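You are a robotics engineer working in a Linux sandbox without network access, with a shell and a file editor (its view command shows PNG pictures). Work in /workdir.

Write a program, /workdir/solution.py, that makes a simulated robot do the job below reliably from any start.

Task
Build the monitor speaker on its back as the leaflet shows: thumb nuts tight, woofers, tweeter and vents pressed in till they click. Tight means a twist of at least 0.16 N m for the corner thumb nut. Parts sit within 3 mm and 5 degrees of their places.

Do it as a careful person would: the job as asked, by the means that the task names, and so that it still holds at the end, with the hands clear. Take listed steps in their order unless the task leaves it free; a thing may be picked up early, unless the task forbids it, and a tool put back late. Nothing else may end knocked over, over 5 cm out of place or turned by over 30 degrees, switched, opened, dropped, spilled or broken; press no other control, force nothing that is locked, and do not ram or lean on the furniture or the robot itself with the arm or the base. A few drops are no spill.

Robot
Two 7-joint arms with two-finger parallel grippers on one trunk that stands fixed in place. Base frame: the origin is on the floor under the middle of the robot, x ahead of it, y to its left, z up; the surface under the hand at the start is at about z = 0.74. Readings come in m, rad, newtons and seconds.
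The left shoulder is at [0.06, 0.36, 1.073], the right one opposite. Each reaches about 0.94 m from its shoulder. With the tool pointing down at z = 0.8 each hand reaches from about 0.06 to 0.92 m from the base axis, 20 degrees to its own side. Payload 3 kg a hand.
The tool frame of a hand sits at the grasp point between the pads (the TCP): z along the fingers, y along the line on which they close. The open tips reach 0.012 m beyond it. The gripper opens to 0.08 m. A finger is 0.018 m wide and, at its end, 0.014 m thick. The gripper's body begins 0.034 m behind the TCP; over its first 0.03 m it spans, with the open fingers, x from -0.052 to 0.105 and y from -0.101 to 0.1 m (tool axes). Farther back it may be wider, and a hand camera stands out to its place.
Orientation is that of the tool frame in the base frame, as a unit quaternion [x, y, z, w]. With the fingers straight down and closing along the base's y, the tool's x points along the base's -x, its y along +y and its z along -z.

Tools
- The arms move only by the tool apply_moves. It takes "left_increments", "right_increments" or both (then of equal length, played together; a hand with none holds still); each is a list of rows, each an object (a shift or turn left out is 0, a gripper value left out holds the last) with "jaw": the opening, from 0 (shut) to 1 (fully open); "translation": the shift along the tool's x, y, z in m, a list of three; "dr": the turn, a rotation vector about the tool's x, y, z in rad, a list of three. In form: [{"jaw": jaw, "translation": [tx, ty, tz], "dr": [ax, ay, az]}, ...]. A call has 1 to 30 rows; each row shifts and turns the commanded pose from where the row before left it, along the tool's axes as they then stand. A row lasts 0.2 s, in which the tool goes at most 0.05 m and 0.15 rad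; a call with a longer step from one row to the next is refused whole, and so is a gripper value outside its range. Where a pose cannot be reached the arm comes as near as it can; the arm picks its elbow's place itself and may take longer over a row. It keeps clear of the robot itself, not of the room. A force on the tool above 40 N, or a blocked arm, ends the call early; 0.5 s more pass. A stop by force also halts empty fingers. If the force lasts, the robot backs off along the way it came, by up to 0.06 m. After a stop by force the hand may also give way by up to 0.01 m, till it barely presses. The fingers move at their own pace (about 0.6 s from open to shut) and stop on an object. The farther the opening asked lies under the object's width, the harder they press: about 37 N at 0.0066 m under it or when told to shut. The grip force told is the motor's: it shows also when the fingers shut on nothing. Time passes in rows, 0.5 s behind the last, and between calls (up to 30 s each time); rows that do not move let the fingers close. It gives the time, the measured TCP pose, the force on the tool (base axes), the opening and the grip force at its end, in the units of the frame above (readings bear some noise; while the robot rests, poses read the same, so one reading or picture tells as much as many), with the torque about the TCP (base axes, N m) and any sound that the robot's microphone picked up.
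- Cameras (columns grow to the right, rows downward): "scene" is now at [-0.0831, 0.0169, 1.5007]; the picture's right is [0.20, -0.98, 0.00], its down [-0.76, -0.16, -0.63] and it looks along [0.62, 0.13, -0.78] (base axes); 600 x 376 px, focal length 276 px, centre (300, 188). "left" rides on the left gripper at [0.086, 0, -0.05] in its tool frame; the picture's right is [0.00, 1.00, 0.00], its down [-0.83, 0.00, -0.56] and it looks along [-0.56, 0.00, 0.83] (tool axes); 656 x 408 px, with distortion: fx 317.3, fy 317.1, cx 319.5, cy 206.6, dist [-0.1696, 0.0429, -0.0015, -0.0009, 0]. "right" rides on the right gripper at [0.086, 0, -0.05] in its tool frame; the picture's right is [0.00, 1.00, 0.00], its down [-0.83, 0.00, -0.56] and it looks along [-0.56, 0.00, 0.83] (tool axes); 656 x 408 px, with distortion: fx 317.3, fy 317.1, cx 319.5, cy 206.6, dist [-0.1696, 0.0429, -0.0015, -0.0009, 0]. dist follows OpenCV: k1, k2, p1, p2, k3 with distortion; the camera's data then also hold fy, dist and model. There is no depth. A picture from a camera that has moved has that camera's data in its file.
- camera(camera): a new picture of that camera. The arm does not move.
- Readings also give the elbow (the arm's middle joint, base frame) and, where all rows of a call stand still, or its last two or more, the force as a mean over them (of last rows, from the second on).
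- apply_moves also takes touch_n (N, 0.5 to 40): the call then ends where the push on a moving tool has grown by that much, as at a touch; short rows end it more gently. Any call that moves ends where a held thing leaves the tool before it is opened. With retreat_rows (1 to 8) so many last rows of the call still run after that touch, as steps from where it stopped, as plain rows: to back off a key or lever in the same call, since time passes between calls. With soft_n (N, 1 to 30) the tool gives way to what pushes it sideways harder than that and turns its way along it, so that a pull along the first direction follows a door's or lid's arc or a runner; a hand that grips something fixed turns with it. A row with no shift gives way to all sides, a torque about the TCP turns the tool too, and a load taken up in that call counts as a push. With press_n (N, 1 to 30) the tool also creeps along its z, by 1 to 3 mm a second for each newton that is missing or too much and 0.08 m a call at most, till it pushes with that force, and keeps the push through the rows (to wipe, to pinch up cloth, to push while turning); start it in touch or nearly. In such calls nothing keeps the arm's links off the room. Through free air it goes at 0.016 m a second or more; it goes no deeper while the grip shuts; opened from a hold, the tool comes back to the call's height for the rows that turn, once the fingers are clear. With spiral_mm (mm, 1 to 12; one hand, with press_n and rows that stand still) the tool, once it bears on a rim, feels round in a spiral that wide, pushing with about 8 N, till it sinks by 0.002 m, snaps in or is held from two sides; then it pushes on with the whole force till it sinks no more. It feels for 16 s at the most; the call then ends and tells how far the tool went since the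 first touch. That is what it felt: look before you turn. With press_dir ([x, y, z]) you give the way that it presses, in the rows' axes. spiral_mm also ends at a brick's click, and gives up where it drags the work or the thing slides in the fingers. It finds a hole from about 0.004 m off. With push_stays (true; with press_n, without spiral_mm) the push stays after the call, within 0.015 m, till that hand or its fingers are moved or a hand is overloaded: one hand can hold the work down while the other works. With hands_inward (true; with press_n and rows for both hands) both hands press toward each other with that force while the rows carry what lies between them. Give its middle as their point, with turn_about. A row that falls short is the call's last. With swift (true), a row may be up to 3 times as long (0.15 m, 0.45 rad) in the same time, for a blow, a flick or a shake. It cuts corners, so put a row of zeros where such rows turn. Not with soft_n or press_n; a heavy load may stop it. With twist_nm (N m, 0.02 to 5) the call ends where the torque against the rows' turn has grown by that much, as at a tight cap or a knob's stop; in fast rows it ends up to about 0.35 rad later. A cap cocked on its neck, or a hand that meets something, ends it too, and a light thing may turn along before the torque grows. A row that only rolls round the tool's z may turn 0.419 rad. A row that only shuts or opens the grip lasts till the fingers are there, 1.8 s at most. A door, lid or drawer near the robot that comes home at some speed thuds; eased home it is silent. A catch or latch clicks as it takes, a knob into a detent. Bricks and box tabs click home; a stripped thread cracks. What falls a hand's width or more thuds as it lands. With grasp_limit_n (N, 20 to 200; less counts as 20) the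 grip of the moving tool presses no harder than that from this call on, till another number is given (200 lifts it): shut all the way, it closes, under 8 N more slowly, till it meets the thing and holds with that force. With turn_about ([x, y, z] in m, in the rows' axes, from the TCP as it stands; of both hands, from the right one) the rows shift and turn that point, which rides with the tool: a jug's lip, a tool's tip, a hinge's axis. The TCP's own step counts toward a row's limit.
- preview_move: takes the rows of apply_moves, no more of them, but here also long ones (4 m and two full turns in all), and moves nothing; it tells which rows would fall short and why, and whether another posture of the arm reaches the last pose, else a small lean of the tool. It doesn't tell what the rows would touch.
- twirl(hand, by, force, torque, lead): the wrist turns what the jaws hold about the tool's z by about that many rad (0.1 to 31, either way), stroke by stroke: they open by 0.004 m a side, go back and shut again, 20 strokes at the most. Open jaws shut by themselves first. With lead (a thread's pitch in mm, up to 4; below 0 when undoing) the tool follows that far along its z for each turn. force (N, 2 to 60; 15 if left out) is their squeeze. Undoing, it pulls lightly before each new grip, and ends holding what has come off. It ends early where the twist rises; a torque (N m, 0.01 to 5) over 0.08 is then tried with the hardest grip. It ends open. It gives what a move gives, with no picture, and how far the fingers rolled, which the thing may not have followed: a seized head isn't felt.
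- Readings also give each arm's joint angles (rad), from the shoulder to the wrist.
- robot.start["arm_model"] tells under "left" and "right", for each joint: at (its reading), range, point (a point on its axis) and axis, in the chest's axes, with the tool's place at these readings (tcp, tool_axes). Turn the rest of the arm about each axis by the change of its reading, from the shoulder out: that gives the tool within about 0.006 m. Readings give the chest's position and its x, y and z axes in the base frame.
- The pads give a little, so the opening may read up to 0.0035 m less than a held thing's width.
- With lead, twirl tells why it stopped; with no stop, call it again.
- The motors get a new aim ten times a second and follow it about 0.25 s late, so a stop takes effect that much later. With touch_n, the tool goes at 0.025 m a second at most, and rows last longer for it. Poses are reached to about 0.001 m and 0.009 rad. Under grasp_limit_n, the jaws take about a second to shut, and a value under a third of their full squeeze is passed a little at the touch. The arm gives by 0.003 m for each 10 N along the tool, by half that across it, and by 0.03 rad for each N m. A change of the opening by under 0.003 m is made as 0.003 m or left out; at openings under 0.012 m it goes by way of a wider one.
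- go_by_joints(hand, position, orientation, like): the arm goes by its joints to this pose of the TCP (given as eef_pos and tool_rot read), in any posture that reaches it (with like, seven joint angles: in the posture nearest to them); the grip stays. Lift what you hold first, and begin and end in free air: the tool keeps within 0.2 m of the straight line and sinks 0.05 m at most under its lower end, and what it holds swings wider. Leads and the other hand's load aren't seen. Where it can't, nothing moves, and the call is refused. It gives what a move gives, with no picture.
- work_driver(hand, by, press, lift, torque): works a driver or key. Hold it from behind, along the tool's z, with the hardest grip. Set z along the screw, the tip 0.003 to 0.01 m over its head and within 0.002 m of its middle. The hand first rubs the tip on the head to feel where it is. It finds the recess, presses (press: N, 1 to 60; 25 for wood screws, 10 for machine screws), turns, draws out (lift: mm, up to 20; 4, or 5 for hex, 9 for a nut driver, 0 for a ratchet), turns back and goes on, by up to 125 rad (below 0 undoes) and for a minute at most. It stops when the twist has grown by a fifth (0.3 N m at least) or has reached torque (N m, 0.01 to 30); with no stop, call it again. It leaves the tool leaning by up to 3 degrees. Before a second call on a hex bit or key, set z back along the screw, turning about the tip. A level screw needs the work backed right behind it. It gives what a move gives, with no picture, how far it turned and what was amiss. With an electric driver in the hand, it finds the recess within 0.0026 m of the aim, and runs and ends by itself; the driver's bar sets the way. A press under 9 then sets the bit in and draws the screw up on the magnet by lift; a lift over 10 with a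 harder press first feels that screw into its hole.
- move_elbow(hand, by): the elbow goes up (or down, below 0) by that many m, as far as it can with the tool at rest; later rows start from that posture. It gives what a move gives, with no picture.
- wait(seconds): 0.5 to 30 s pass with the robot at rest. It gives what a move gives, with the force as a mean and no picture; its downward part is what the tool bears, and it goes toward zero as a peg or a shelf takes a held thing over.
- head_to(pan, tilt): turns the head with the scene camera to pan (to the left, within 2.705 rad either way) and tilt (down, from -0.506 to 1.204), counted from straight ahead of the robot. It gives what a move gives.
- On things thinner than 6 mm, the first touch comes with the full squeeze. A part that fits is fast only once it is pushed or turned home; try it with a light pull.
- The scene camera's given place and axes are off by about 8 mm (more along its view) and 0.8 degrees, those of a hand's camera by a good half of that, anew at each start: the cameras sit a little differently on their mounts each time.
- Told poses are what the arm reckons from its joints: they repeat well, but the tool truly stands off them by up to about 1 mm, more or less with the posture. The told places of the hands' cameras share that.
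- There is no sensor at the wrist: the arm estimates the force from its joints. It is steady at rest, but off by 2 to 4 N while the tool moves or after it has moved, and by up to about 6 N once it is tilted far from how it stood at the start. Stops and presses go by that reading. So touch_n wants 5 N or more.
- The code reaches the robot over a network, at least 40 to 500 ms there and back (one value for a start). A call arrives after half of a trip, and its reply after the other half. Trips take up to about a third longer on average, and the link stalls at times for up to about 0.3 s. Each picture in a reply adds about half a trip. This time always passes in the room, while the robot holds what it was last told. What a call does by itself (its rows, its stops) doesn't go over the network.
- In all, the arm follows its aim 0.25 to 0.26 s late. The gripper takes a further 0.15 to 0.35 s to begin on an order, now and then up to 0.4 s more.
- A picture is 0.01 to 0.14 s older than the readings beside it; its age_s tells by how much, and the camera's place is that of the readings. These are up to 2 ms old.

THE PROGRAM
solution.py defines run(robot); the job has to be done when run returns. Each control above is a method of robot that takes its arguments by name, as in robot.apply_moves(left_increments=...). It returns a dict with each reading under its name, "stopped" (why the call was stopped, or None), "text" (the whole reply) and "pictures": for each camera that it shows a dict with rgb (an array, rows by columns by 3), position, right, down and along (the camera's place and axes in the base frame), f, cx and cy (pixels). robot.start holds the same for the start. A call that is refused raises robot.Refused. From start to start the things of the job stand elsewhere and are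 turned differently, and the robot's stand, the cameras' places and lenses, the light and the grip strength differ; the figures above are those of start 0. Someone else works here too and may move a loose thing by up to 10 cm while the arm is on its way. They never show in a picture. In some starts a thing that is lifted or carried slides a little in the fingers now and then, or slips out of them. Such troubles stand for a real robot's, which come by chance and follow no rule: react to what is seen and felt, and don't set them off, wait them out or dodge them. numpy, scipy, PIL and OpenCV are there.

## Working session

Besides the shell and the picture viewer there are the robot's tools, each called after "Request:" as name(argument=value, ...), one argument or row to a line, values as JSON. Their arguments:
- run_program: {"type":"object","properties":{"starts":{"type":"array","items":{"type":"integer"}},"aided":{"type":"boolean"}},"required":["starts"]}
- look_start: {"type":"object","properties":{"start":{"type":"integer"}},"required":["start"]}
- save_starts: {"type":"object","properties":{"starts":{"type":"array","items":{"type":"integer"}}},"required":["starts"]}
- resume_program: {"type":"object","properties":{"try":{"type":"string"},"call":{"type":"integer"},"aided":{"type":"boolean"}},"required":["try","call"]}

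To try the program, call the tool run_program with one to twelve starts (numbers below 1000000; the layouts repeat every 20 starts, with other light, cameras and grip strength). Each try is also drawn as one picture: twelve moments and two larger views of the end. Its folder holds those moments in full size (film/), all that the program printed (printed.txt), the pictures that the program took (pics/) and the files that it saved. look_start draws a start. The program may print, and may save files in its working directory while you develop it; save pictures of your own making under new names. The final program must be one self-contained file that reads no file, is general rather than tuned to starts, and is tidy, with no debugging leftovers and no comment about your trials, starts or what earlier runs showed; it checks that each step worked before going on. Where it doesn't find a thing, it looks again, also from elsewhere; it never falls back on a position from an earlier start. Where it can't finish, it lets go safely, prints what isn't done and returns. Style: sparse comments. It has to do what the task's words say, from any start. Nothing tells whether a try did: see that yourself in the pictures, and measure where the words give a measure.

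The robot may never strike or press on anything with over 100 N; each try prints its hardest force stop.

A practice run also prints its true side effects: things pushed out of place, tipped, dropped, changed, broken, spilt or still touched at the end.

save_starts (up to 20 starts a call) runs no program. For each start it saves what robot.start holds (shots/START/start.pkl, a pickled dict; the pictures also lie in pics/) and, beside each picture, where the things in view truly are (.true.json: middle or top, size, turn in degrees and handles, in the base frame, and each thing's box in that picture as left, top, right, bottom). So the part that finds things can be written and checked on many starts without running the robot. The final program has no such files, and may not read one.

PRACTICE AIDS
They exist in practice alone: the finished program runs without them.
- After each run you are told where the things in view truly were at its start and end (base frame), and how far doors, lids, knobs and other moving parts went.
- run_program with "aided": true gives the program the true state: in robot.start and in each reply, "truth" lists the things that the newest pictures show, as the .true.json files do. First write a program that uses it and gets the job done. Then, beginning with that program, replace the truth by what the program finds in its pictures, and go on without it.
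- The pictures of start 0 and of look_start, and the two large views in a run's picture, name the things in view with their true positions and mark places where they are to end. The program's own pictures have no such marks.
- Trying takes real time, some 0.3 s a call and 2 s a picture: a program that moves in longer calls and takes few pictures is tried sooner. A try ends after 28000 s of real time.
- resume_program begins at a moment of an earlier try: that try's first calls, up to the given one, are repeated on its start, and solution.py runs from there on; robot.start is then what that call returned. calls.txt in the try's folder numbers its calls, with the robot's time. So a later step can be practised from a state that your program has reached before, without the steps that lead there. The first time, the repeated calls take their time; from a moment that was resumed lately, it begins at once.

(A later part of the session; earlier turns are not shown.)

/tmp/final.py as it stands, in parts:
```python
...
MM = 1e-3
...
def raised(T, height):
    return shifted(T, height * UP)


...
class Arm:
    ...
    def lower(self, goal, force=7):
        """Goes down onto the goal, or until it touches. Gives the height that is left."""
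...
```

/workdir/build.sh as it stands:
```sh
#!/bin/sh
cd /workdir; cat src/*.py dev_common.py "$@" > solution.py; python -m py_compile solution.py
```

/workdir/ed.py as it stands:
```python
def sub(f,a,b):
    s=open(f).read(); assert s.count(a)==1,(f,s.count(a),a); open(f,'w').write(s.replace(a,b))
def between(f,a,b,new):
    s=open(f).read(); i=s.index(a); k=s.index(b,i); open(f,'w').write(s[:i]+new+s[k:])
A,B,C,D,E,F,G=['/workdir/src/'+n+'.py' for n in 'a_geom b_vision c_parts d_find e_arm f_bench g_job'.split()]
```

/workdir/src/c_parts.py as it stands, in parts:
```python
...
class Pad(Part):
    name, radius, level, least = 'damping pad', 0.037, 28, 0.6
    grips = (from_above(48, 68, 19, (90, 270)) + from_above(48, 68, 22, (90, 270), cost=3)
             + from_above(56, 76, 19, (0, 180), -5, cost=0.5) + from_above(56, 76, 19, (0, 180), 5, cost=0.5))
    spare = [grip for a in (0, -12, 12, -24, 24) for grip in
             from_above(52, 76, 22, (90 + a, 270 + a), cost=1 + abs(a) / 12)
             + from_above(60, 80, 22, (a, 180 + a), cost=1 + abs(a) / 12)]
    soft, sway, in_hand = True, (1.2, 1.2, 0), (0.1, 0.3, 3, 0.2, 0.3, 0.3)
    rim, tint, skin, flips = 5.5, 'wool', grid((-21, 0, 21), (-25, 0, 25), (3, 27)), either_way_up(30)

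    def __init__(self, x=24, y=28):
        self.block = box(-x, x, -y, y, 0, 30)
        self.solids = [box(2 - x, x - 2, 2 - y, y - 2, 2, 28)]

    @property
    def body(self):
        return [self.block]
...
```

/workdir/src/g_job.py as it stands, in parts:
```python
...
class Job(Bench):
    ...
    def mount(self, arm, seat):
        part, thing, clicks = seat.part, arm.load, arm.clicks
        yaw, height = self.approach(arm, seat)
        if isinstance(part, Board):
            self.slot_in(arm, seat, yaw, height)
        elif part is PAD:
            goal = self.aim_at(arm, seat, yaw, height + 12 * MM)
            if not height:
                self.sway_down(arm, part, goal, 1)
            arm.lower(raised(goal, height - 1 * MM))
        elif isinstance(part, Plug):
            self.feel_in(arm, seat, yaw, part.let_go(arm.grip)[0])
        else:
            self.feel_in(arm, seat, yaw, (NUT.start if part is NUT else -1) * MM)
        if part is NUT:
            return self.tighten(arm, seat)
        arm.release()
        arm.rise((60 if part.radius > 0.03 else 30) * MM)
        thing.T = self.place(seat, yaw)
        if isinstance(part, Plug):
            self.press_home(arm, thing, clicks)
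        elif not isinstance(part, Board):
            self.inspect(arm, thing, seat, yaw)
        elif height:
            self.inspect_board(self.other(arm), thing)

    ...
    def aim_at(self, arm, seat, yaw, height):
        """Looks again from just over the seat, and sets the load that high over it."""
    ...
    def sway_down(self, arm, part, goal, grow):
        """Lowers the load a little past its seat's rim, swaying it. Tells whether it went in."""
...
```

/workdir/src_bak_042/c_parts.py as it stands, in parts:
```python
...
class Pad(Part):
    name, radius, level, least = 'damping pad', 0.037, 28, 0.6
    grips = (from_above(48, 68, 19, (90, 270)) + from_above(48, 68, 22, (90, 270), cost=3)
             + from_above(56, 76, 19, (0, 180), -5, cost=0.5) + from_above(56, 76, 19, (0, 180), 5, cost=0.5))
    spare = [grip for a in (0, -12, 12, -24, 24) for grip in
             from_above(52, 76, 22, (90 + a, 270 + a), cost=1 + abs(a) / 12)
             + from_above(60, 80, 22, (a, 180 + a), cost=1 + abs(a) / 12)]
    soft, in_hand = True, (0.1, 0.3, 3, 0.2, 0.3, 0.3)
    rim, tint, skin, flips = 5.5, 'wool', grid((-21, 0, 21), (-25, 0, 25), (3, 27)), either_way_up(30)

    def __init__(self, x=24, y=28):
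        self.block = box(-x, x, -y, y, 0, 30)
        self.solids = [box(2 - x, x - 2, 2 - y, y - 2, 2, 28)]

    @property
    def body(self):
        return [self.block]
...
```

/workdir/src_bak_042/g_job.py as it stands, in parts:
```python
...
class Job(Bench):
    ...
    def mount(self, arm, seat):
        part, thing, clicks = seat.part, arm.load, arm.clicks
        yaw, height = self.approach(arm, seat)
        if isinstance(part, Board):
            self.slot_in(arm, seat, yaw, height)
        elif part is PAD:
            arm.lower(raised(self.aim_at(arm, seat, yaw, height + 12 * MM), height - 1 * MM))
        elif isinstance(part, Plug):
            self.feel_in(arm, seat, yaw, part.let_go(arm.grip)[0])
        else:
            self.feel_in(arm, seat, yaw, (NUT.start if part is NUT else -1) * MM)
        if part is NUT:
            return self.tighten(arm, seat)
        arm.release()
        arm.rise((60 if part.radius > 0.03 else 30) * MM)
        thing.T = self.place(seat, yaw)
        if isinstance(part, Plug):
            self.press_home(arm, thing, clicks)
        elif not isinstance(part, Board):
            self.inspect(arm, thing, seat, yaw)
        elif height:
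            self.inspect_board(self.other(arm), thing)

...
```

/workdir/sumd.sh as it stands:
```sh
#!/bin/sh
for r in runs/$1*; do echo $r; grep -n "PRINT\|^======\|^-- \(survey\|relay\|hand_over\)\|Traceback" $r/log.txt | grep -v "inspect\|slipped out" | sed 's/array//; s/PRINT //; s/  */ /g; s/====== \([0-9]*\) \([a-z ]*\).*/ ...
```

```bash
cd /workdir; cat > e1.py <<'E'
from ed import *
sub(C,"""    soft, sway, in_hand = True, (1.2, 1.2, 0), (0.1, 0.3, 3, 0.2, 0.3, 0.3)
""","""    soft, in_hand = True, (0.1, 0.3, 3, 0.2, 0.3, 0.3)
""")
sub(G,"""            goal = self.aim_at(arm, seat, yaw, height + 12 * MM)
            if not height:
                self.sway_down(arm, part, goal, 1)
            arm.lower(raised(goal, height - 1 * MM))
""","""            arm.lower(raised(self.aim_at(arm, seat, yaw, height + 12 * MM), height - 1 * MM))
""")
E
python e1.py; diff -r src src_bak_042; ./build.sh
```

```text
diff -r src/e_arm.py src_bak_042/e_arm.py
76,79d75
<     def bears(self):
<         self.call('wait', seconds=0.5)
<         return -self.read('force')[2]
< 
diff -r src/g_job.py src_bak_042/g_job.py
372c372
<         return norm(off[:2]) < 3.5 * MM and off[2] < (NUT.rim - 2) * MM
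---
>         return norm(off[:2]) < 3.5 * MM and off[2] < (NUT.rim - 1) * MM
381,384c381,383
<             sunk = self.sway_down(arm, part, goal, grow) and self.push_down(arm, part, goal, depth)
<             if self.on_stud(arm, seat) if part is NUT else sunk:
<                 return
<             low = arm.pose
---
>             if self.sway_down(arm, part, goal, grow) and self.push_down(arm, part, goal, depth):
>                 if part is not NUT or self.on_stud(arm, seat):
>                     return
386,389d384
<             if part is NUT and arm.bears() > 6:
<                 # The speaker came along, so the thread has caught after all.
<                 arm.lower(low, 12)
<                 return
514a510
>         print('inspect', part.name, (off / np.repeat([MM, DEG], 3)).round(1), round(lift / MM, 1), round(found.share, 2), found.count)
```

Request:
run_program(
  starts=[168,169,170,171,172,173,174,177,180,181,182,196],
)

```text
start 168: the program ran to its end; ended at 1545 s after 670 calls; force stops 0; side effects: none; picture: runs/047_start168/film.png
truly, at the start (base frame, m): speaker frame middle [0.563, 0.127, 0.792], turned -166.0 degrees; crossover board middle [0.524, -0.066, 0.75], turned -179.0 degrees; damping pad middle [0.359, 0.433, 0.755], turned 179.0 degrees; damping pad middle [0.378, 0.328, 0.755], turned 46.0 degrees; long side board middle [0.531, 0.339, 0.783], turned -88.0 degrees; long side board middle [0.576, 0.341, 0.783], turned -88.0 degrees; short side board middle [0.484, 0.395, 0.783], turned -88.0 degrees; short side board middle [0.489, 0.279, 0.783], turned -88.0 degrees; front baffle middle [0.359, 0.12, 0.758], turned -89.0 degrees; corner thumb nut middle [0.621, -0.162, 0.747], turned 175.0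 degrees; corner thumb nut middle [0.366, -0.205, 0.747], turned 90.0 degrees; corner thumb nut middle [0.295, -0.239, 0.747], turned 127.0 degrees; corner thumb nut middle [0.455, -0.067, 0.747], turned -123.0 degrees; tweeter middle [0.567, -0.288, 0.752], turned 178.0 degrees; bass vent middle [0.546, -0.154, 0.751], turned -74.0 degrees; bass vent middle [0.473, -0.334, 0.751], turned 177.0 degrees
truly, at the end (base frame, m): speaker frame middle [0.563, 0.127, 0.792], turned -165.0 degrees; long side board middle [0.575, 0.08, 0.789], turned 15.0 degrees; long side board middle [0.551, 0.174, 0.789], turned 15.0 degrees; short side board middle [0.463, 0.1, 0.789], turned -75.0 degrees; short side board middle [0.663, 0.154, 0.789], turned -75.0 degrees; front baffle middle [0.564, 0.127, 0.828], turned -165.0 degrees; corner thumb nut middle [0.45, 0.147, 0.84], turned -116.0 degrees; corner thumb nut middle [0.676, 0.106, 0.84], turned 114.0 degrees; corner thumb nut middle [0.651, 0.201, 0.84], turned 124.0 degrees; corner thumb nut middle [0.475, 0.053, 0.84], turned -138.0 degrees; tweeter middle [0.564, 0.127, 0.829], turned -138.0 degrees; bass vent middle [0.555, 0.161, 0.822], turned -65.0 degrees; bass vent middle [0.573, 0.092, 0.822], turned -88.0 degrees; woofer middle [0.504, 0.111, 0.822], turned -50.0 degrees; woofer middle [0.624, 0.142, 0.822], turned 114.0 degrees; white piano key middle [0.373, -0.565, 0.752], turned -88.0 degrees
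the speaker is built

start 169: the program ran to its end; ended at 1659 s after 787 calls; force stops 0; side effects: none; picture: runs/047_start169/film.png
truly, at the start (base frame, m): speaker frame middle [0.612, 0.069, 0.792], turned -87.0 degrees; crossover board middle [0.654, -0.215, 0.75], turned 80.0 degrees; damping pad middle [0.547, 0.435, 0.755], turned -177.0 degrees; damping pad middle [0.499, 0.353, 0.755], turned 116.0 degrees; long side board middle [0.703, 0.321, 0.783], turned -105.0 degrees; long side board middle [0.746, 0.309, 0.783], turned -105.0 degrees; short side board middle [0.674, 0.388, 0.783], turned -105.0 degrees; short side board middle [0.645, 0.276, 0.783], turned -105.0 degrees; front baffle middle [0.442, 0.112, 0.758], turned -96.0 degrees; corner thumb nut middle [0.458, -0.141, 0.747], turned -96.0 degrees; corner thumb nut middle [0.731, -0.323, 0.747], turned 116.0 degrees; corner thumb nut middle [0.375, -0.119, 0.747], turned 51.0 degrees; corner thumb nut middle [0.671, -0.091, 0.747], turned 127.0 degrees; tweeter middle [0.736, -0.089, 0.752], turned -37.0 degrees; bass vent middle [0.399, -0.192, 0.751], turned 3.0 degrees; bass vent middle [0.657, -0.318, 0.751], turned -140.0 degrees
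truly, at the end (base frame, m): speaker frame middle [0.613, 0.066, 0.792], turned -86.0 degrees; long side board middle [0.565, 0.063, 0.789], turned -86.0 degrees; short side board middle [0.62, -0.038, 0.789], turned 4.0 degrees; short side board middle [0.607, 0.17, 0.789], turned 3.0 degrees; front baffle middle [0.614, 0.065, 0.828], turned -86.0 degrees; corner thumb nut middle [0.558, 0.166, 0.84], turned -111.0 degrees; corner thumb nut middle [0.669, -0.035, 0.84], turned 137.0 degrees; corner thumb nut middle [0.656, 0.172, 0.84], turned 93.0 degrees; corner thumb nut middle [0.571, -0.041, 0.84], turned 76.0 degrees; tweeter middle [0.614, 0.065, 0.829], turned 41.0 degrees; bass vent middle [0.578, 0.063, 0.822], turned -12.0 degrees; bass vent middle [0.65, 0.067, 0.822], turned 19.0 degrees; woofer middle [0.618, 0.003, 0.822], turned -166.0 degrees; woofer middle [0.61, 0.127, 0.822], turned 85.0 degrees; top panel middle [0.42, -0.74, 0.758], turned -90.0 degrees; white piano key middle [0.473, -0.565, 0.752], turned -88.0 degrees
bass vent: it did not go in
the speaker is built

start 170: the program ran to its end; ended at 1695 s after 725 calls; force stops 0; side effects: none; picture: runs/047_start170/film.png
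truly, at the start (base frame, m): speaker frame middle [0.624, 0.191, 0.792], turned -153.0 degrees; crossover board middle [0.417, -0.09, 0.75], turned 86.0 degrees; damping pad middle [0.424, 0.488, 0.755], turned 56.0 degrees; damping pad middle [0.368, 0.372, 0.755], turned -149.0 degrees; long side board middle [0.614, 0.435, 0.783], turned -79.0 degrees; long side board middle [0.659, 0.444, 0.783], turned -79.0 degrees; short side board middle [0.559, 0.483, 0.783], turned -79.0 degrees; short side board middle [0.582, 0.369, 0.783], turned -79.0 degrees; front baffle middle [0.411, 0.178, 0.758], turned -86.0 degrees; corner thumb nut middle [0.624, -0.218, 0.747], turned -47.0 degrees; corner thumb nut middle [0.333, -0.051, 0.747], turned 164.0 degrees; corner thumb nut middle [0.484, -0.235, 0.747], turned -89.0 degrees; corner thumb nut middle [0.389, -0.255, 0.747], turned 134.0 degrees; tweeter middle [0.364, 0.011, 0.752], turned -70.0 degrees; bass vent middle [0.602, -0.001, 0.751], turned -97.0 degrees; bass vent middle [0.375, -0.173, 0.751], turned 6.0 degrees
truly, at the end (base frame, m): speaker frame middle [0.627, 0.19, 0.792], turned -153.0 degrees; long side board middle [0.605, 0.234, 0.789], turned 27.0 degrees; short side board middle [0.535, 0.143, 0.789], turned -63.0 degrees; front baffle middle [0.628, 0.189, 0.828], turned -153.0 degrees; corner thumb nut middle [0.556, 0.099, 0.84], turned -38.0 degrees; corner thumb nut middle [0.742, 0.193, 0.84], turned -125.0 degrees; corner thumb nut middle [0.512, 0.187, 0.84], turned -48.0 degrees; corner thumb nut middle [0.698, 0.28, 0.84], turned 147.0 degrees; tweeter middle [0.628, 0.189, 0.829], turned -42.0 degrees; bass vent middle [0.612, 0.221, 0.822], turned -77.0 degrees; bass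 vent middle [0.644, 0.157, 0.822], turned -76.0 degrees; woofer middle [0.684, 0.217, 0.822], turned 112.0 degrees; woofer middle [0.573, 0.161, 0.822], turned -63.0 degrees; top panel middle [0.37, -0.64, 0.758], turned -90.0 degrees; contact board middle [0.452, -0.64, 0.745], turned -90.0 degrees; white piano key middle [0.423, -0.465, 0.752], turned -88.0 degrees
thumb nut: the thumb nut slipped out of the fingers
the speaker is built

start 171: the program ran to its end; ended at 1864 s after 731 calls; force stops 0; side effects: none; picture: runs/047_start171/film.png
truly, at the start (base frame, m): speaker frame middle [0.604, 0.088, 0.792], turned -7.0 degrees; crossover board middle [0.384, -0.118, 0.75], turned 150.0 degrees; damping pad middle [0.373, 0.358, 0.755], turned 56.0 degrees; damping pad middle [0.4, 0.261, 0.755], turned 34.0 degrees; long side board middle [0.576, 0.295, 0.783], turned -100.0 degrees; long side board middle [0.62, 0.287, 0.783], turned -100.0 degrees; short side board middle [0.541, 0.36, 0.783], turned -100.0 degrees; short side board middle [0.521, 0.246, 0.783], turned -100.0 degrees; front baffle middle [0.4, 0.087, 0.758], turned -90.0 degrees; corner thumb nut middle [0.42, -0.413, 0.747], turned -5.0 degrees; corner thumb nut middle [0.399, -0.195, 0.747], turned -99.0 degrees; corner thumb nut middle [0.349, -0.214, 0.747], turned 138.0 degrees; corner thumb nut middle [0.584, -0.133, 0.747], turned -96.0 degrees; tweeter middle [0.509, -0.151, 0.752], turned 101.0 degrees; bass vent middle [0.427, -0.254, 0.751], turned -129.0 degrees; bass vent middle [0.351, -0.349, 0.751], turned 66.0 degrees
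truly, at the end (base frame, m): speaker frame middle [0.598, 0.089, 0.792], turned -5.0 degrees; long side board middle [0.604, 0.138, 0.789], turned -5.0 degrees; long side board middle [0.593, 0.041, 0.789], turned -5.0 degrees; short side board middle [0.495, 0.099, 0.789], turned -96.0 degrees; short side board middle [0.701, 0.08, 0.789], turned -95.0 degrees; front baffle middle [0.597, 0.088, 0.828], turned 175.0 degrees; corner thumb nut middle [0.49, 0.05, 0.84], turned 14.0 degrees; corner thumb nut middle [0.697, 0.03, 0.84], turned 145.0 degrees; corner thumb nut middle [0.706, 0.128, 0.84], turned -124.0 degrees; corner thumb nut middle [0.499, 0.148, 0.84], turned -111.0 degrees; tweeter middle [0.597, 0.088, 0.829], turned 130.0 degrees; bass vent middle [0.601, 0.124, 0.822], turned -108.0 degrees; bass vent middle [0.594, 0.053, 0.822], turned 71.0 degrees; woofer middle [0.659, 0.083, 0.822], turned 20.0 degrees; woofer middle [0.535, 0.094, 0.822], turned -123.0 degrees; white piano key middle [0.423, -0.615, 0.752], turned -88.0 degrees
the speaker is built

start 172: the program ran to its end; ended at 562 s after 295 calls; force stops 0; side effects: none; picture: runs/047_start172/film.png
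truly, at the start (base frame, m): speaker frame middle [0.604, 0.042, 0.792], turned -84.0 degrees; crossover board middle [0.355, -0.215, 0.75], turned -57.0 degrees; damping pad middle [0.451, 0.359, 0.755], turned -15.0 degrees; damping pad middle [0.354, 0.28, 0.755], turned 158.0 degrees; long side board middle [0.588, 0.306, 0.783], turned -86.0 degrees; long side board middle [0.632, 0.309, 0.783], turned -86.0 degrees; short side board middle [0.538, 0.36, 0.783], turned -86.0 degrees; short side board middle [0.547, 0.244, 0.783], turned -86.0 degrees; front baffle middle [0.404, 0.05, 0.758], turned -69.0 degrees; corner thumb nut middle [0.386, -0.378, 0.747], turned -23.0 degrees; corner thumb nut middle [0.434, -0.324, 0.747], turned -34.0 degrees; corner thumb nut middle [0.606, -0.345, 0.747], turned 70.0 degrees; corner thumb nut middle [0.57, -0.184, 0.747], turned 85.0 degrees; tweeter middle [0.42, -0.118, 0.752], turned -177.0 degrees; bass vent middle [0.727, -0.117, 0.751], turned -88.0 degrees; bass vent middle [0.502, -0.174, 0.751], turned 135.0 degrees
truly, at the end (base frame, m): speaker frame middle [0.604, 0.042, 0.792], turned -84.0 degrees; crossover board middle [0.604, 0.041, 0.764], turned -84.0 degrees; damping pad middle [0.611, -0.021, 0.769], turned -84.0 degrees; damping pad middle [0.597, 0.104, 0.769], turned 96.0 degrees; long side board middle [0.652, 0.048, 0.789], turned -83.0 degrees; long side board middle [0.67, 0.311, 0.758], turned -87.0 degrees; short side board middle [0.545, 0.36, 0.783], turned -87.0 degrees; short side board middle [0.551, 0.245, 0.783], turned -87.0 degrees; front baffle middle [0.404, 0.05, 0.758], turned -69.0 degrees; corner thumb nut middle [0.386, -0.378, 0.747], turned -23.0 degrees;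 corner thumb nut middle [0.434, -0.324, 0.747], turned -34.0 degrees; corner thumb nut middle [0.606, -0.345, 0.747], turned 70.0 degrees; corner thumb nut middle [0.57, -0.184, 0.747], turned 85.0 degrees; tweeter middle [0.42, -0.118, 0.752], turned -177.0 degrees; bass vent middle [0.727, -0.117, 0.751], turned -88.0 degrees; bass vent middle [0.502, -0.174, 0.751], turned 135.0 degrees
long side board: the long side board slipped out of the fingers
long side board: the frame is not where it was
long side board: the fingers missed the long side board
long side board: the fingers missed the long side board
long side board: the fingers missed the long side board
long side board: the fingers missed the long side board
long side board: the fingers missed the long side board
long side board: the fingers missed the long side board
stopped: the fingers missed the long side board
not done: a long side board is not fitted; a short side board is not fitted; a short side board is not fitted; a front baffle is not fitted; a thumb nut is not fitted; a thumb nut is not fitted; a thumb nut is not fitted; a thumb nut is not fitted; a tweeter is not fitted; a bass vent is not fitted; a bass vent is not fitted; a woofer is not fitted; a woofer is not fitted

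start 173: the program ran to its end; ended at 1535 s after 679 calls; force stops 0; side effects: none; picture: runs/047_start173/film.png
truly, at the start (base frame, m): speaker frame middle [0.573, 0.096, 0.792], turned -89.0 degrees; crossover board middle [0.384, -0.067, 0.75], turned 144.0 degrees; damping pad middle [0.416, 0.363, 0.755], turned -66.0 degrees; damping pad middle [0.688, 0.252, 0.755], turned 17.0 degrees; long side board middle [0.566, 0.341, 0.783], turned -87.0 degrees; long side board middle [0.611, 0.343, 0.783], turned -87.0 degrees; short side board middle [0.518, 0.396, 0.783], turned -87.0 degrees; short side board middle [0.524, 0.28, 0.783], turned -87.0 degrees; front baffle middle [0.383, 0.12, 0.758], turned -95.0 degrees; corner thumb nut middle [0.435, -0.212, 0.747], turned -128.0 degrees; corner thumb nut middle [0.566, -0.051, 0.747], turned -159.0 degrees; corner thumb nut middle [0.365, -0.179, 0.747], turned 109.0 degrees; corner thumb nut middle [0.701, -0.209, 0.747], turned -155.0 degrees; tweeter middle [0.614, -0.136, 0.752], turned -35.0 degrees; bass vent middle [0.681, 0.052, 0.751], turned 136.0 degrees; bass vent middle [0.349, -0.289, 0.751], turned 66.0 degrees
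truly, at the end (base frame, m): speaker frame middle [0.573, 0.098, 0.792], turned -91.0 degrees; long side board middle [0.524, 0.099, 0.789], turned -91.0 degrees; short side board middle [0.572, -0.006, 0.789], turned -1.0 degrees; front baffle middle [0.573, 0.098, 0.828], turned -91.0 degrees; corner thumb nut middle [0.525, 0.202, 0.84], turned -150.0 degrees; corner thumb nut middle [0.621, -0.006, 0.84], turned 123.0 degrees; corner thumb nut middle [0.623, 0.202, 0.84], turned 99.0 degrees; corner thumb nut middle [0.523, -0.006, 0.84], turned 130.0 degrees; tweeter middle [0.573, 0.098, 0.829], turned -13.0 degrees; bass vent middle [0.609, 0.097, 0.822], turned 20.0 degrees; bass vent middle [0.537, 0.098, 0.822], turned 4.0 degrees; woofer middle [0.574, 0.16, 0.822], turned 114.0 degrees; woofer middle [0.572, 0.036, 0.822], turned -116.0 degrees; white piano key middle [0.423, -0.565, 0.752], turned -88.0 degrees; top panel middle [0.37, -0.74, 0.758], turned -90.0 degrees; black piano key middle [0.443, -0.513, 0.752], turned -90.0 degrees
the speaker is built

start 174: the program ran to its end; ended at 1499 s after 685 calls; force stops 0; side effects: none; picture: runs/047_start174/film.png
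truly, at the start (base frame, m): speaker frame middle [0.573, 0.15, 0.792], turned -16.0 degrees; crossover board middle [0.416, -0.309, 0.75], turned 174.0 degrees; damping pad middle [0.39, 0.472, 0.755], turned 65.0 degrees; damping pad middle [0.439, 0.36, 0.755], turned -90.0 degrees; long side board middle [0.575, 0.363, 0.783], turned -94.0 degrees; long side board middle [0.62, 0.361, 0.783], turned -94.0 degrees; short side board middle [0.534, 0.424, 0.783], turned -94.0 degrees; short side board middle [0.526, 0.308, 0.783], turned -94.0 degrees; front baffle middle [0.357, 0.13, 0.758], turned -90.0 degrees; corner thumb nut middle [0.449, 0.007, 0.747], turned 31.0 degrees; corner thumb nut middle [0.37, -0.021, 0.747], turned -63.0 degrees; corner thumb nut middle [0.477, -0.067, 0.747], turned -48.0 degrees; corner thumb nut middle [0.547, -0.138, 0.747], turned -174.0 degrees; tweeter middle [0.656, -0.102, 0.752], turned 35.0 degrees; bass vent middle [0.302, -0.115, 0.751], turned -117.0 degrees; bass vent middle [0.371, -0.119, 0.751], turned -175.0 degrees
truly, at the end (base frame, m): speaker frame middle [0.573, 0.149, 0.792], turned -17.0 degrees; long side board middle [0.559, 0.102, 0.789], turned -17.0 degrees; short side board middle [0.473, 0.178, 0.789], turned -106.0 degrees; front baffle middle [0.573, 0.148, 0.828], turned 164.0 degrees; corner thumb nut middle [0.487, 0.225, 0.84], turned -52.0 degrees; corner thumb nut middle [0.687, 0.166, 0.84], turned -18.0 degrees; corner thumb nut middle [0.659, 0.072, 0.84], turned -63.0 degrees; corner thumb nut middle [0.459, 0.131, 0.84], turned 179.0 degrees; tweeter middle [0.573, 0.148, 0.829], turned 93.0 degrees; bass vent middle [0.583, 0.183, 0.822], turned -119.0 degrees; bass vent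 middle [0.563, 0.114, 0.822], turned -104.0 degrees; woofer middle [0.633, 0.131, 0.822], turned 155.0 degrees; woofer middle [0.514, 0.166, 0.822], turned 68.0 degrees; top panel middle [0.32, -0.69, 0.758], turned -90.0 degrees; white piano key middle [0.373, -0.515, 0.752], turned -88.0 degrees; contact board middle [0.402, -0.69, 0.745], turned -90.0 degrees
the speaker is built

start 177: the program ran to its end; ended at 1794 s after 714 calls; force stops 0; side effects: none; picture: runs/047_start177/film.png
truly, at the start (base frame, m): speaker frame middle [0.598, 0.111, 0.792], turned -90.0 degrees; crossover board middle [0.443, -0.059, 0.75], turned 106.0 degrees; damping pad middle [0.501, 0.429, 0.755], turned -9.0 degrees; damping pad middle [0.475, 0.327, 0.755], turned 62.0 degrees; long side board middle [0.643, 0.386, 0.783], turned -112.0 degrees; long side board middle [0.685, 0.369, 0.783], turned -112.0 degrees; short side board middle [0.623, 0.457, 0.783], turned -112.0 degrees; short side board middle [0.579, 0.349, 0.783], turned -112.0 degrees; front baffle middle [0.446, 0.148, 0.758], turned -97.0 degrees; corner thumb nut middle [0.511, -0.179, 0.747], turned 38.0 degrees; corner thumb nut middle [0.492, -0.233, 0.747], turned 77.0 degrees; corner thumb nut middle [0.551, -0.061, 0.747], turned -158.0 degrees; corner thumb nut middle [0.413, -0.195, 0.747], turned -66.0 degrees; tweeter middle [0.727, 0.066, 0.752], turned -110.0 degrees; bass vent middle [0.379, -0.132, 0.751], turned -155.0 degrees; bass vent middle [0.567, -0.271, 0.751], turned -158.0 degrees
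truly, at the end (base frame, m): speaker frame middle [0.599, 0.107, 0.792], turned -93.0 degrees; long side board middle [0.551, 0.11, 0.789], turned -93.0 degrees; long side board middle [0.648, 0.106, 0.789], turned -93.0 degrees; short side board middle [0.604, 0.211, 0.789], turned -3.0 degrees; short side board middle [0.594, 0.004, 0.789], turned -3.0 degrees; front baffle middle [0.6, 0.106, 0.828], turned -93.0 degrees; corner thumb nut middle [0.545, 0.006, 0.84], turned 75.0 degrees; corner thumb nut middle [0.643, 0.001, 0.84], turned 73.0 degrees; corner thumb nut middle [0.654, 0.209, 0.84], turned 124.0 degrees; corner thumb nut middle [0.556, 0.214, 0.84], turned -86.0 degrees; tweeter middle [0.6, 0.106, 0.829], turned 151.0 degrees; bass vent middle [0.564, 0.108, 0.822], turned 5.0 degrees; bass vent middle [0.636, 0.104, 0.822], turned -3.0 degrees; woofer middle [0.596, 0.045, 0.822], turned 127.0 degrees; woofer middle [0.603, 0.168, 0.822], turned -84.0 degrees; top panel middle [0.42, -0.69, 0.758], turned -90.0 degrees
short side board: the short side board slipped out of the fingers
the speaker is built

start 180: the program ran to its end; ended at 1624 s after 752 calls; force stops 0; side effects: none; picture: runs/047_start180/film.png
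truly, at the start (base frame, m): speaker frame middle [0.597, 0.145, 0.792], turned -88.0 degrees; crossover board middle [0.411, -0.139, 0.75], turned -90.0 degrees; damping pad middle [0.418, 0.45, 0.755], turned -132.0 degrees; damping pad middle [0.455, 0.349, 0.755], turned -44.0 degrees; long side board middle [0.612, 0.385, 0.783], turned -90.0 degrees; long side board middle [0.657, 0.385, 0.783], turned -90.0 degrees; short side board middle [0.567, 0.443, 0.783], turned -90.0 degrees; short side board middle [0.567, 0.327, 0.783], turned -90.0 degrees; front baffle middle [0.457, 0.13, 0.758], turned -90.0 degrees; corner thumb nut middle [0.552, -0.277, 0.747], turned 38.0 degrees; corner thumb nut middle [0.451, -0.292, 0.747], turned 34.0 degrees; corner thumb nut middle [0.367, 0.045, 0.747], turned 25.0 degrees; corner thumb nut middle [0.43, -0.037, 0.747], turned -29.0 degrees; tweeter middle [0.738, 0.262, 0.752], turned 12.0 degrees; bass vent middle [0.599, -0.017, 0.751], turned -67.0 degrees; bass vent middle [0.622, -0.183, 0.751], turned 139.0 degrees
truly, at the end (base frame, m): speaker frame middle [0.6, 0.145, 0.792], turned -89.0 degrees; long side board middle [0.551, 0.144, 0.789], turned -89.0 degrees; short side board middle [0.598, 0.249, 0.789], turned 1.0 degrees; short side board middle [0.603, 0.041, 0.789], turned 1.0 degrees; front baffle middle [0.601, 0.145, 0.828], turned -89.0 degrees; corner thumb nut middle [0.651, 0.042, 0.84], turned 50.0 degrees; corner thumb nut middle [0.553, 0.04, 0.84], turned 39.0 degrees; corner thumb nut middle [0.549, 0.248, 0.84], turned 89.0 degrees; corner thumb nut middle [0.647, 0.25, 0.84], turned -56.0 degrees; tweeter middle [0.601, 0.145, 0.829], turned 72.0 degrees; bass vent middle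 [0.565, 0.144, 0.822], turned 171.0 degrees; bass vent middle [0.637, 0.146, 0.822], turned 23.0 degrees; woofer middle [0.602, 0.083, 0.822], turned -157.0 degrees; woofer middle [0.6, 0.207, 0.822], turned 98.0 degrees; top panel middle [0.42, -0.69, 0.758], turned -90.0 degrees; panel rest middle [0.42, -0.69, 0.747], turned -90.0 degrees
the speaker is built

start 181: the program ran to its end; ended at 1596 s after 717 calls; force stops 0; side effects: none; picture: runs/047_start181/film.png
truly, at the start (base frame, m): speaker frame middle [0.623, 0.115, 0.792], turned -92.0 degrees; crossover board middle [0.49, -0.041, 0.75], turned -168.0 degrees; damping pad middle [0.409, 0.465, 0.755], turned -172.0 degrees; damping pad middle [0.414, 0.367, 0.755], turned -94.0 degrees; long side board middle [0.568, 0.387, 0.783], turned -66.0 degrees; long side board middle [0.609, 0.406, 0.783], turned -66.0 degrees; short side board middle [0.503, 0.423, 0.783], turned -66.0 degrees; short side board middle [0.55, 0.316, 0.783], turned -66.0 degrees; front baffle middle [0.457, 0.13, 0.758], turned -90.0 degrees; corner thumb nut middle [0.412, -0.183, 0.747], turned -137.0 degrees; corner thumb nut middle [0.45, -0.295, 0.747], turned -77.0 degrees; corner thumb nut middle [0.384, -0.118, 0.747], turned -84.0 degrees; corner thumb nut middle [0.452, -0.114, 0.747], turned 20.0 degrees; tweeter middle [0.736, -0.181, 0.752], turned 55.0 degrees; bass vent middle [0.663, -0.229, 0.751], turned -112.0 degrees; bass vent middle [0.567, -0.237, 0.751], turned -135.0 degrees
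truly, at the end (base frame, m): speaker frame middle [0.625, 0.111, 0.792], turned -95.0 degrees; long side board middle [0.576, 0.115, 0.789], turned -95.0 degrees; short side board middle [0.634, 0.214, 0.789], turned -5.0 degrees; short side board middle [0.617, 0.008, 0.789], turned -5.0 degrees; front baffle middle [0.625, 0.11, 0.828], turned -95.0 degrees; corner thumb nut middle [0.683, 0.21, 0.84], turned -159.0 degrees; corner thumb nut middle [0.567, 0.012, 0.84], turned -80.0 degrees; corner thumb nut middle [0.665, 0.003, 0.84], turned -56.0 degrees; corner thumb nut middle [0.585, 0.219, 0.84], turned -17.0 degrees; tweeter middle [0.625, 0.11, 0.829], turned 82.0 degrees; bass vent middle [0.661, 0.107, 0.822], turned 10.0 degrees; bass vent middle [0.589, 0.114, 0.822], turned -170.0 degrees; woofer middle [0.631, 0.172, 0.822], turned 173.0 degrees; woofer middle [0.62, 0.049, 0.822], turned -153.0 degrees; top panel middle [0.42, -0.69, 0.758], turned -90.0 degrees; panel rest middle [0.42, -0.69, 0.747], turned -90.0 degrees
bass vent: the bass vent slipped out of the fingers
the speaker is built

start 182: the program ran to its end; ended at 1744 s after 857 calls; force stops 0; side effects: none; picture: runs/047_start182/film.png
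truly, at the start (base frame, m): speaker frame middle [0.499, 0.034, 0.792], turned -87.0 degrees; crossover board middle [0.315, -0.159, 0.75], turned -129.0 degrees; damping pad middle [0.599, 0.217, 0.755], turned -27.0 degrees; damping pad middle [0.342, 0.288, 0.755], turned 168.0 degrees; long side board middle [0.466, 0.303, 0.783], turned -88.0 degrees; long side board middle [0.511, 0.304, 0.783], turned -88.0 degrees; short side board middle [0.42, 0.36, 0.783], turned -88.0 degrees; short side board middle [0.423, 0.244, 0.783], turned -88.0 degrees; front baffle middle [0.344, 0.029, 0.758], turned -94.0 degrees; corner thumb nut middle [0.631, -0.189, 0.747], turned -1.0 degrees; corner thumb nut middle [0.358, -0.286, 0.747], turned -24.0 degrees; corner thumb nut middle [0.659, -0.239, 0.747], turned 93.0 degrees; corner thumb nut middle [0.54, -0.383, 0.747], turned -94.0 degrees; tweeter middle [0.482, -0.166, 0.752], turned -150.0 degrees; bass vent middle [0.412, -0.149, 0.751], turned 145.0 degrees; bass vent middle [0.481, -0.367, 0.751], turned -114.0 degrees
truly, at the end (base frame, m): speaker frame middle [0.498, 0.028, 0.792], turned -89.0 degrees; long side board middle [0.449, 0.027, 0.789], turned -89.0 degrees; short side board middle [0.5, -0.076, 0.789], turned -179.0 degrees; front baffle middle [0.498, 0.027, 0.828], turned -89.0 degrees; corner thumb nut middle [0.451, -0.077, 0.84], turned 6.0 degrees; corner thumb nut middle [0.544, 0.133, 0.84], turned -28.0 degrees; corner thumb nut middle [0.549, -0.075, 0.84], turned 64.0 degrees; corner thumb nut middle [0.447, 0.131, 0.84], turned -41.0 degrees; tweeter middle [0.498, 0.027, 0.829], turned -163.0 degrees; bass vent middle [0.462, 0.027, 0.822], turned -164.0 degrees; bass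 vent middle [0.534, 0.028, 0.822], turned -175.0 degrees; woofer middle [0.496, 0.089, 0.822], turned 165.0 degrees; woofer middle [0.499, -0.035, 0.822], turned 59.0 degrees; white piano key middle [0.373, -0.615, 0.752], turned -88.0 degrees; black piano key middle [0.393, -0.563, 0.752], turned -90.0 degrees; black piano key middle [0.393, -0.511, 0.752], turned -91.0 degrees
long side board: the long side board slipped out of the fingers
bass vent: its seat is out of reach
bass vent: it did not go in
the speaker is built

start 196: the program ran to its end; ended at 1663 s after 806 calls; force stops 0; side effects: none; picture: runs/047_start196/film.png
truly, at the start (base frame, m): speaker frame middle [0.56, -0.026, 0.792], turned -162.0 degrees; crossover board middle [0.459, -0.438, 0.75], turned -178.0 degrees; damping pad middle [0.348, 0.223, 0.755], turned -128.0 degrees; damping pad middle [0.666, 0.187, 0.755], turned 44.0 degrees; long side board middle [0.518, 0.254, 0.783], turned -86.0 degrees; long side board middle [0.563, 0.257, 0.783], turned -86.0 degrees; short side board middle [0.469, 0.308, 0.783], turned -86.0 degrees; short side board middle [0.478, 0.193, 0.783], turned -86.0 degrees; front baffle middle [0.337, -0.044, 0.758], turned -86.0 degrees; corner thumb nut middle [0.476, -0.169, 0.747], turned -66.0 degrees; corner thumb nut middle [0.319, -0.316, 0.747], turned -98.0 degrees; corner thumb nut middle [0.397, -0.282, 0.747], turned -64.0 degrees; corner thumb nut middle [0.467, -0.222, 0.747], turned 130.0 degrees; tweeter middle [0.35, -0.226, 0.752], turned 164.0 degrees; bass vent middle [0.563, -0.375, 0.751], turned -51.0 degrees; bass vent middle [0.534, -0.26, 0.751], turned -99.0 degrees
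truly, at the end (base frame, m): speaker frame middle [0.564, -0.025, 0.792], turned -161.0 degrees; long side board middle [0.579, -0.071, 0.789], turned -161.0 degrees; long side board middle [0.547, 0.021, 0.789], turned -161.0 degrees; short side board middle [0.466, -0.059, 0.789], turned -71.0 degrees; short side board middle [0.662, 0.009, 0.789], turned -71.0 degrees; front baffle middle [0.565, -0.025, 0.828], turned 19.0 degrees; corner thumb nut middle [0.449, -0.012, 0.84], turned -28.0 degrees; corner thumb nut middle [0.646, 0.055, 0.84], turned -80.0 degrees; corner thumb nut middle [0.481, -0.105, 0.84], turned 5.0 degrees; corner thumb nut middle [0.678, -0.038, 0.84], turned 157.0 degrees; tweeter middle [0.565, -0.025, 0.829], turned -176.0 degrees; bass vent middle [0.576, -0.059, 0.822], turned -79.0 degrees; bass vent middle [0.553, 0.009, 0.822], turned -25.0 degrees; woofer middle [0.506, -0.046, 0.822], turned 1.0 degrees; woofer middle [0.623, -0.005, 0.822], turned 113.0 degrees; black piano key middle [0.393, -0.613, 0.752], turned -90.0 degrees
bass vent: the bass vent slipped out of the fingers
the speaker is built
```

```bash
cd /workdir; cp -r src src_bak_047; ./sumd.sh 047 | sed 's/@[0-9]* [a-z ]* ;*$//' | grep -v '^;*$' | cut -c1-420; grep -n "======" runs/047_start172/log.txt
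```

```text
runs/047_start168
@511 bass vent ;hand_over
@553 bass vent ;hand_over
@635 woofer ;the speaker is built;
runs/047_start169
@292 thumb nut ;relay
@556 bass vent ;hand_over;bass vent: it did not go in
@672 bass vent ;hand_over
@749 woofer ;the speaker is built;
runs/047_start170
@377 thumb nut ;#403 v6 0.62 [ 495. -187. 747.] tilt 3 None
@542 bass vent ;hand_over
@613 bass vent ;hand_over
@690 woofer ;the speaker is built;
runs/047_start171
@531 bass vent ;hand_over
@592 bass vent ;hand_over
@696 woofer ;the speaker is built;
runs/047_start172
@144 long side board ;#168 v6 0.28 [630. 309. 783.] tilt 2 None;#176 v6 0.47 [623. 307. 782.] tilt 6 None;long side board: the frame is not where it was;long side board: the fingers missed the long side board;survey;long side board: the fingers missed the long side board;long side board: the fingers missed the long side board;long side board: the fingers missed the long side board;survey;long side board: the fingers 
runs/047_start173
@86 damping pad ;relay;relay
@532 bass vent ;hand_over
@575 bass vent ;hand_over
@644 woofer ;the speaker is built;
runs/047_start174
@528 bass vent ;hand_over
@574 bass vent ;hand_over
@649 woofer ;the speaker is built;
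runs/047_start177
@89 damping pad ;relay
@226 short side board ;#249 v6 0.51 [623. 457. 782.] tilt 1 None
@348 thumb nut ;relay
@561 bass vent ;hand_over
@602 bass vent ;hand_over
@680 woofer ;the speaker is built;
runs/047_start180
@508 bass vent ;hand_over
@580 bass vent ;relay;hand_over
@702 woofer ;relay;the speaker is built;
runs/047_start181
@504 bass vent ;hand_over
@553 bass vent ;hand_over;#584 v6 0.89 [474. 3. 751.] tilt 82 None;relay;hand_over
@679 woofer ;the speaker is built;
runs/047_start182
@70 damping pad ;relay
@140 long side board ;#167 v6 0.55 [467. 302. 783.] tilt 1 None
@561 bass vent ;hand_over
@609 bass vent ;relay;hand_over;bass vent: its seat is out of reach;bass vent: it did not go in
@821 woofer ;the speaker is built;
runs/047_start196
@565 bass vent ;hand_over
@630 bass vent ;#657 v6 0.85 [ 541. -225. 759.] tilt 180 None;relay;#688 v6 0.81 [ 546. -216. 750.] tilt 83 None;hand_over
@775 woofer ;the speaker is built;
90:====== 43 crossover board [0. 0.]
123:====== 65 damping pad [-62.   0.]
156:====== 89 damping pad [62.  0.]
189:====== 113 long side board [  0. -49.]
234:====== 144 long side board [ 0. 49.]
```

```bash
cd /workdir; sed -n 234,360p runs/047_start172/log.txt | cut -c1-175 | sed 's/  */ /g; s/ m-*0\.[0-9]* J.*,-*[0-9]\.[0-9]//'
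```

```text
====== 144 long side board [ 0. 49.]
-- pick left long side board 
 #145 278s r x13 [ 298.2 -599.6 1050.4] 0.2 [3. 0. 3.] g79.8 0N 
 #146 279s l x2 [651.2 47.9 929.9] -83.4 [-0. 2. -2.] g16.4 0N 
 #147 281s l x6 [631.9 308.2 929.6] -85.8 [-2. 0. -2.] g24.4 0N 
 #148 282s l x1 touch=12 [631.8 308.6 927.5] -85.7 [-2. 2. -1.] g24.4 0N 
 loc 35 board rack [-0.02 -0.95 0. ] [0. 0. 0.09] 0.74 n404
 #150 286s l x3 touch=12 [632. 307.2 833.1] -85.8 [-2. 1. -0.] g24.4 0N 
 #151 287s l x1 [632. 307.2 832.6] -85.7 [-2. 1. -0.] g24.4 0N 
 #152 288s l x1 [632.1 308.3 832.6] -85.7 [-2. 1. 0.] g24.4 0N 
 #153 289s l x5 touch=8 [632.6 308.2 812.3] -85.7 [-0. 0. 1.] g24.4 0N 
 #154 291s l x1 grasp=200 [632.5 308.2 812.2] -85.7 [-1. 1. 1.] g5.4 34N 
 #155 apply_moves TROUBLE the long side board slipped out of the fingers [632.5 308.4 842.6] |stopped in row 3 (left hand): the held thing left the tool; the commanded pose i
PRINT long side board: the long side board slipped out of the fingers
-- look_for left long side board
 #156 293s l x2 [632.4 308.7 929.2] -85.7 [-1. 1. -2.] g0.0 24N 
 #157 296s l x13 [ 602.8 248.5 1000.8] 0.1 [-1. 3. -2.] g79.7 0N 
 #159 297s l x3 [ 602.4 368. 1000.3] -0.1 [-2. -0. -1.] g79.7 0N 
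-- hunt left long side board 
 #161 299s l x7 [ 586.8 269.9 1000.4] 39.9 [-1. 1. -2.] g79.7 0N 
 #163 302s l x9 [ 581. 338.3 1000.4] -30.3 [-1. -0. 0.] g79.7 0N 
 #165 304s l x9 [643.1 367.3 999.8] -100.3 [-1. 2. -1.] g79.7 0N 
 #167 307s l x9 [691.7 318.4 999.9] -170.2 [-1. 1. 0.] g79.7 0N 
PRINT hunt #168 long side board 6 merit 0.28 [630. 309. 783.] tilt 2 None
-- hunt left long side board 
 #169 329s l x27 [582.6 270.1 999.8] 40.1 [-2. 0. 1.] g79.7 0N 
 #171 331s l x9 [ 577.2 339.5 1000.1] -30.6 [-2. -0. -2.] g79.7 0N 
 #173 334s l x9 [639. 367.2 999.8] -100.4 [-2. 1. 1.] g79.7 0N 
 #175 336s l x9 [ 688. 319.2 1000.2] -170.4 [-1. 1. -1.] g79.7 0N 
PRINT hunt #176 long side board 6 merit 0.47 [623. 307. 782.] tilt 6 None
-- retrieve long side board 
-- pick left long side board 
 #177 356s l x12 [629.4 400.3 930.3] -85.4 [-2. -0. -1.] g39.7 0N 
 #178 357s l x1 touch=12 [628.4 400.6 914.9] -85.5 [-0. -0. 0.] g39.7 0N 
 #179 361s l x3 touch=12 [619.5 400.2 819.5] -85.5 [-1. -0. -0.] g39.7 0N 
 #180 363s l x4 touch=8 [617.1 399.5 799.9] -85.6 [-2. 2. 0.] g39.7 0N 
 #181 364s l x1 grasp=200 [617.6 399.6 800.1] -85.6 [-0. 3. 1.] g5.6 34N 
 #182 365s l x3 [620. 399.9 829.5] -85.7 [-1. 0. -4.] g5.6 34N 
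-- approach left 
 #183 366s l x3 [620.1 400.2 930.5] -85.7 [-1. 2. -6.] g5.6 34N 
 #184 368s l x7 [542. 125.3 930.6] -83.5 [-2. 2. -4.] g5.6 33N 
 loc 46 speaker frame [ 0.59 1.03 -0.46] [0. 0. 0.09] 0.64 n350
 #186 373s r x17 [359.2 -22.6 969.7] 17.1 [1. 2. 1.] g79.8 0N 
 #187 375s r move_elbow by=0.3 [359.5 -22.5 969.1] 17.1 [ 1. -0. 2.] g79.8 0N 
-- watch left 
 loc 47 speaker frame [1.13 1.33 0.13] [ 0. 0. -0.51] 0.27 n180
PRINT long side board: the frame is not where it was
-- set_down left 
 #189 380s r x17 [ 297.4 -600.1 1049.8] 0.1 [ 1. -0. -1.] g79.8 0N 
 #190 381s r move_elbow by=0.3 [ 298.3 -600.3 1049.7] 0.1 [1. 0. 2.] g79.8 0N 
 #191 383s l x7 [624.6 401. 929.8] -85.8 [-0. 4. -4.] g5.6 34N 
 #192 388s l x3 touch=12 [624.7 399.9 832. ] -85.8 [-1. 0. 0.] g5.8 34N 
 #193 389s l x1 touch=12 [624.8 400.3 823.8] -85.8 [-2. 1. -2.] g5.6 34N 
 #194 390s l x5 touch=7 [624.4 399.8 818.4] -85.8 [-3. 2. 0.] g5.6 34N stopped in row 3: TOUCH
 #195 391s l x4 touch=7 [624.4 399.7 818.4] -85.8 [-4. 3. -0.] g5.6 34N stopped in row 2: TOUCH
 #196 392s l x1 [624.5 399.5 818.3] -85.9 [-3. 3. -1.] g15.6 0N 
 #197 393s l x3 [624.4 399.1 857.5] -85.8 [-1. 1. -0.] g15.6 0N 
-- pick left long side board 
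 #198 394s l x2 [624.2 398.9 929.3] -85.8 [-2. 1. -3.] g15.6 0N 
 #199 396s l x3 [631.9 307.5 928.5] -85.8 [-1. 2. -2.] g23.6 0N 
 #200 396s l x1 touch=12 [631.6 307.3 926.5] -85.8 [-2. 1. -0.] g23.6 0N 
 loc 48 board rack [ 3.11 -4.9 0. ] [ 0. 0. -0.91] 0.61 n311
 loc 48 board rack [2.78 0.6 0. ] [ 0. 0. -0.9] 0.64 n316
 #202 401s l x3 touch=12 [635.3 302.1 831.9] -86.3 [-1. 2. 0.] g23.6 0N 
 #203 402s l x1 [635.3 302.1 832. ] -86.3 [-1. 2. 0.] g23.6 0N 
 #204 403s l x1 [635.4 302.1 833.3] -86.9 [-0. 2. 0.] g23.6 0N 
 #205 404s l x1 [635.3 303. 832. ] -86.4 [-0. 1. -1.] g23.6 0N 
 #206 405s l x5 touch=8 [635.3 302.9 812.2] -86.5 [-1. 1. 2.] g23.6 0N 
 #207 406s l x1 grasp=200 [635.3 303. 812.1] -86.5 [-1. 1. 2.] g0.0 27N 
 #208 408s l x1 [635.3 303. 812.1] -86.5 [-1. 1. 2.] g24.0 0N 
PRINT long side board: the fingers missed the long side board
-- survey
 #209 409s l x3 [634.6 302.3 929.1] -86.5 [-2. 1. -0.] g24.0 0N 
 #210 412s l x13 [ 369.8 318.9 1028.8] 0.2 [-1. 1. 0.] g79.6 0N 
 #212 414s l x5 [560.4 318.8 999.3] -0.2 [-2. -0. 0.] g79.6 0N 
 #214 416s l x7 [560.9 48.8 999.7] -0.1 [-0. 1. 0.] g79.6 0N 
 #216 417s l x5 [ 370.3 49.1 1028.9] -0.1 [-1. 1. 1.] g79.6 0N 
 #218 421s l x13 [ 299.1 599.9 1047.8] -0.2 [-0. 1. -1.] g79.6 0N 
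 #219 422s l move_elbow by=0.3 [ 299.8 599.9 1047.9] -0.1 [-0. 2. -1.] g79.6 0N 
 #220 424s r x5 [ 367.6 -402. 1029.6] -0.1 [0. 0. 3.] g79.8 0N 
 #222 425s r x5 [ 558.3 -401.3 998.9] 0.0 [1. 2. 3.] g79.8 0N 
 #224 428s r x6 [ 558.2 -132.4 999.5] -0.0 [1. 1. 2.] g79.8 0N 
 #226 430s r x5 [ 368.3 -132.3 1030.4] 0.0 [1. 0. 3.] g79.8 0N 
 find speaker frame 1 [([0.603, 0.041], 96)]
 find board rack 1 [([0.59, 0.305], -86)]
 find front baffle 1 [([0.403, 0.05], 111)]
 find woofer 2 [([0.602, -0.244], 9), ([0.744, -0.223], 10)]
 find tweeter 1 [([0.42, -0.121], -13)]
 find bass vent 2 [([0.489, -0.163], -44), ([0.728, -0.136], 92)]
 find thumb nut 4 [([0.386, -0.378], 1), ([0.434, -0.324], 6), ([0.57, -0.184], 2), ([0.606, -0.346], -2)]
-- pick left long side board 
 #228 448s r x11 [ 298.7 -600.9 1049.7] 0.1 [2. 0. 2.] g79.8 0N 
 #229 452s l x11 [635.3 309.3 929. ] -86.2 [-2. 1. -1.] g24.2 0N 
 #230 453s l x1 touch=12 [635.4 309.2 926.9] -86.2 [-2. 2. -1.] g24.2 0N 
 loc 57 board rack [-0.37 -0.01 0. ] [ 0. 0. -0.08] 0.67 n365
 #232 457s l x3 touch=12 [634.4 309. 831.3] -86.7 [-1. 2. -0.] g24.2 0N 
 #233 458s l x1 [635.6 308.1 832.7] -86.7 [-0. 2. -2.] g24.2 0N 
 #234 459s l x1 [634.8 308.3 832.3] -86.4 [-1. 2. -2.] g24.2 0N 
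 #235 461s l x5 touch=8 [635. 308.1 813.2] -86.4 [-2. 2. 0.] g24.2 0N 
 #236 462s l x1 grasp=200 [635. 308.2 813.1] -86.4 [-2. 2. 0.] g0.0 24N 
 #237 463s l x1 [635. 308.1 813.1] -86.4 [-2. 2. 0.] g24.0 0N 
PRINT long side board: the fingers missed the long side board
-- pick left long side board 
 #238 465s l x3 [634.8 308. 929.7] -86.4 [-1. 1. -1.] g24.0 0N 
 #239 466s l x1 touch=12 [634.7 307.7 927.5] -86.4 [-2. 1. -1.] g24.0 0N 
 loc 58 board rack [0.07 0.07 0. ] [0. 0. 0.04] 0.66 n342
 #241 470s l x3 touch=12 [635.8 307.2 832.8] -86.4 [-0. 3. -1.] g24.0 0N 
 #242 471s l x1 [634.8 308.2 832.5] -86.4 [-0. 3. -2.] g24.0 0N 
 #243 473s l x5 touch=8 [634.9 307.8 812. ] -86.4 [-2. 1. -2.] g24.0 0N 
 #244 474s l x1 grasp=200 [635. 307.8 812. ] -86.4 [-2. 1. -2.] g0.0 27N 
 #245 475s l x1 [635. 307.8 812. ] -86.4 [-2. 1. -2.] g24.0 0N 
PRINT long side board: the fingers missed the long side board
-- pick left long side board 
 #246 476s l x3 [634.6 307.7 929.4] -86.4 [-2. 3. -2.] g24.0 0N 
 #247 477s l x1 touch=12 [634.7 307.6 927.3] -86.4 [-4. 3. -2.] g24.0 0N 
 loc 59 board rack [ 0.02 -0.06 0. ] [ 0. 0. -0.02] 0.65 n339
 #249 482s l x3 touch=12 [634.9 307.6 832.5] -86.4 [-1. 2. 1.] g24.0 0N 
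 #250 482s l x1 [634.7 307.6 832.3] -86.4 [-1. 2. 1.] g24.0 0N 
 #251 483s l x1 [634.7 307.6 832.3] -86.4 [-1. 2. 1.] g24.0 0N 
 #252 484s l x1 [635.2 307.7 833. ] -86.4 [-2. 2. 0.] g24.0 0N 
 #253 486s l x5 touch=8 [635. 308.1 813.3] -86.4 [-2. 2. -0.] g24.0 0N 
 #254 487s l x1 grasp=200 [635. 308.1 813.3] -86.4 [-2. 2. -0.] g0.0 27N 
 #255 488s l x1 [635. 308.1 813.3] -86.4 [-2. 2. -0.] g24.0 0N 
PRINT long side board: the fingers missed the long side board
-- survey
 #256 489s l x3 [635. 309.6 930.2] -86.4 [-2. 4. -3.] g24.0 0N 
 #257 492s l x13 [ 380. 394.9 1029.1] -0.1 [-2. 1. -1.] g79.8 0N 
```

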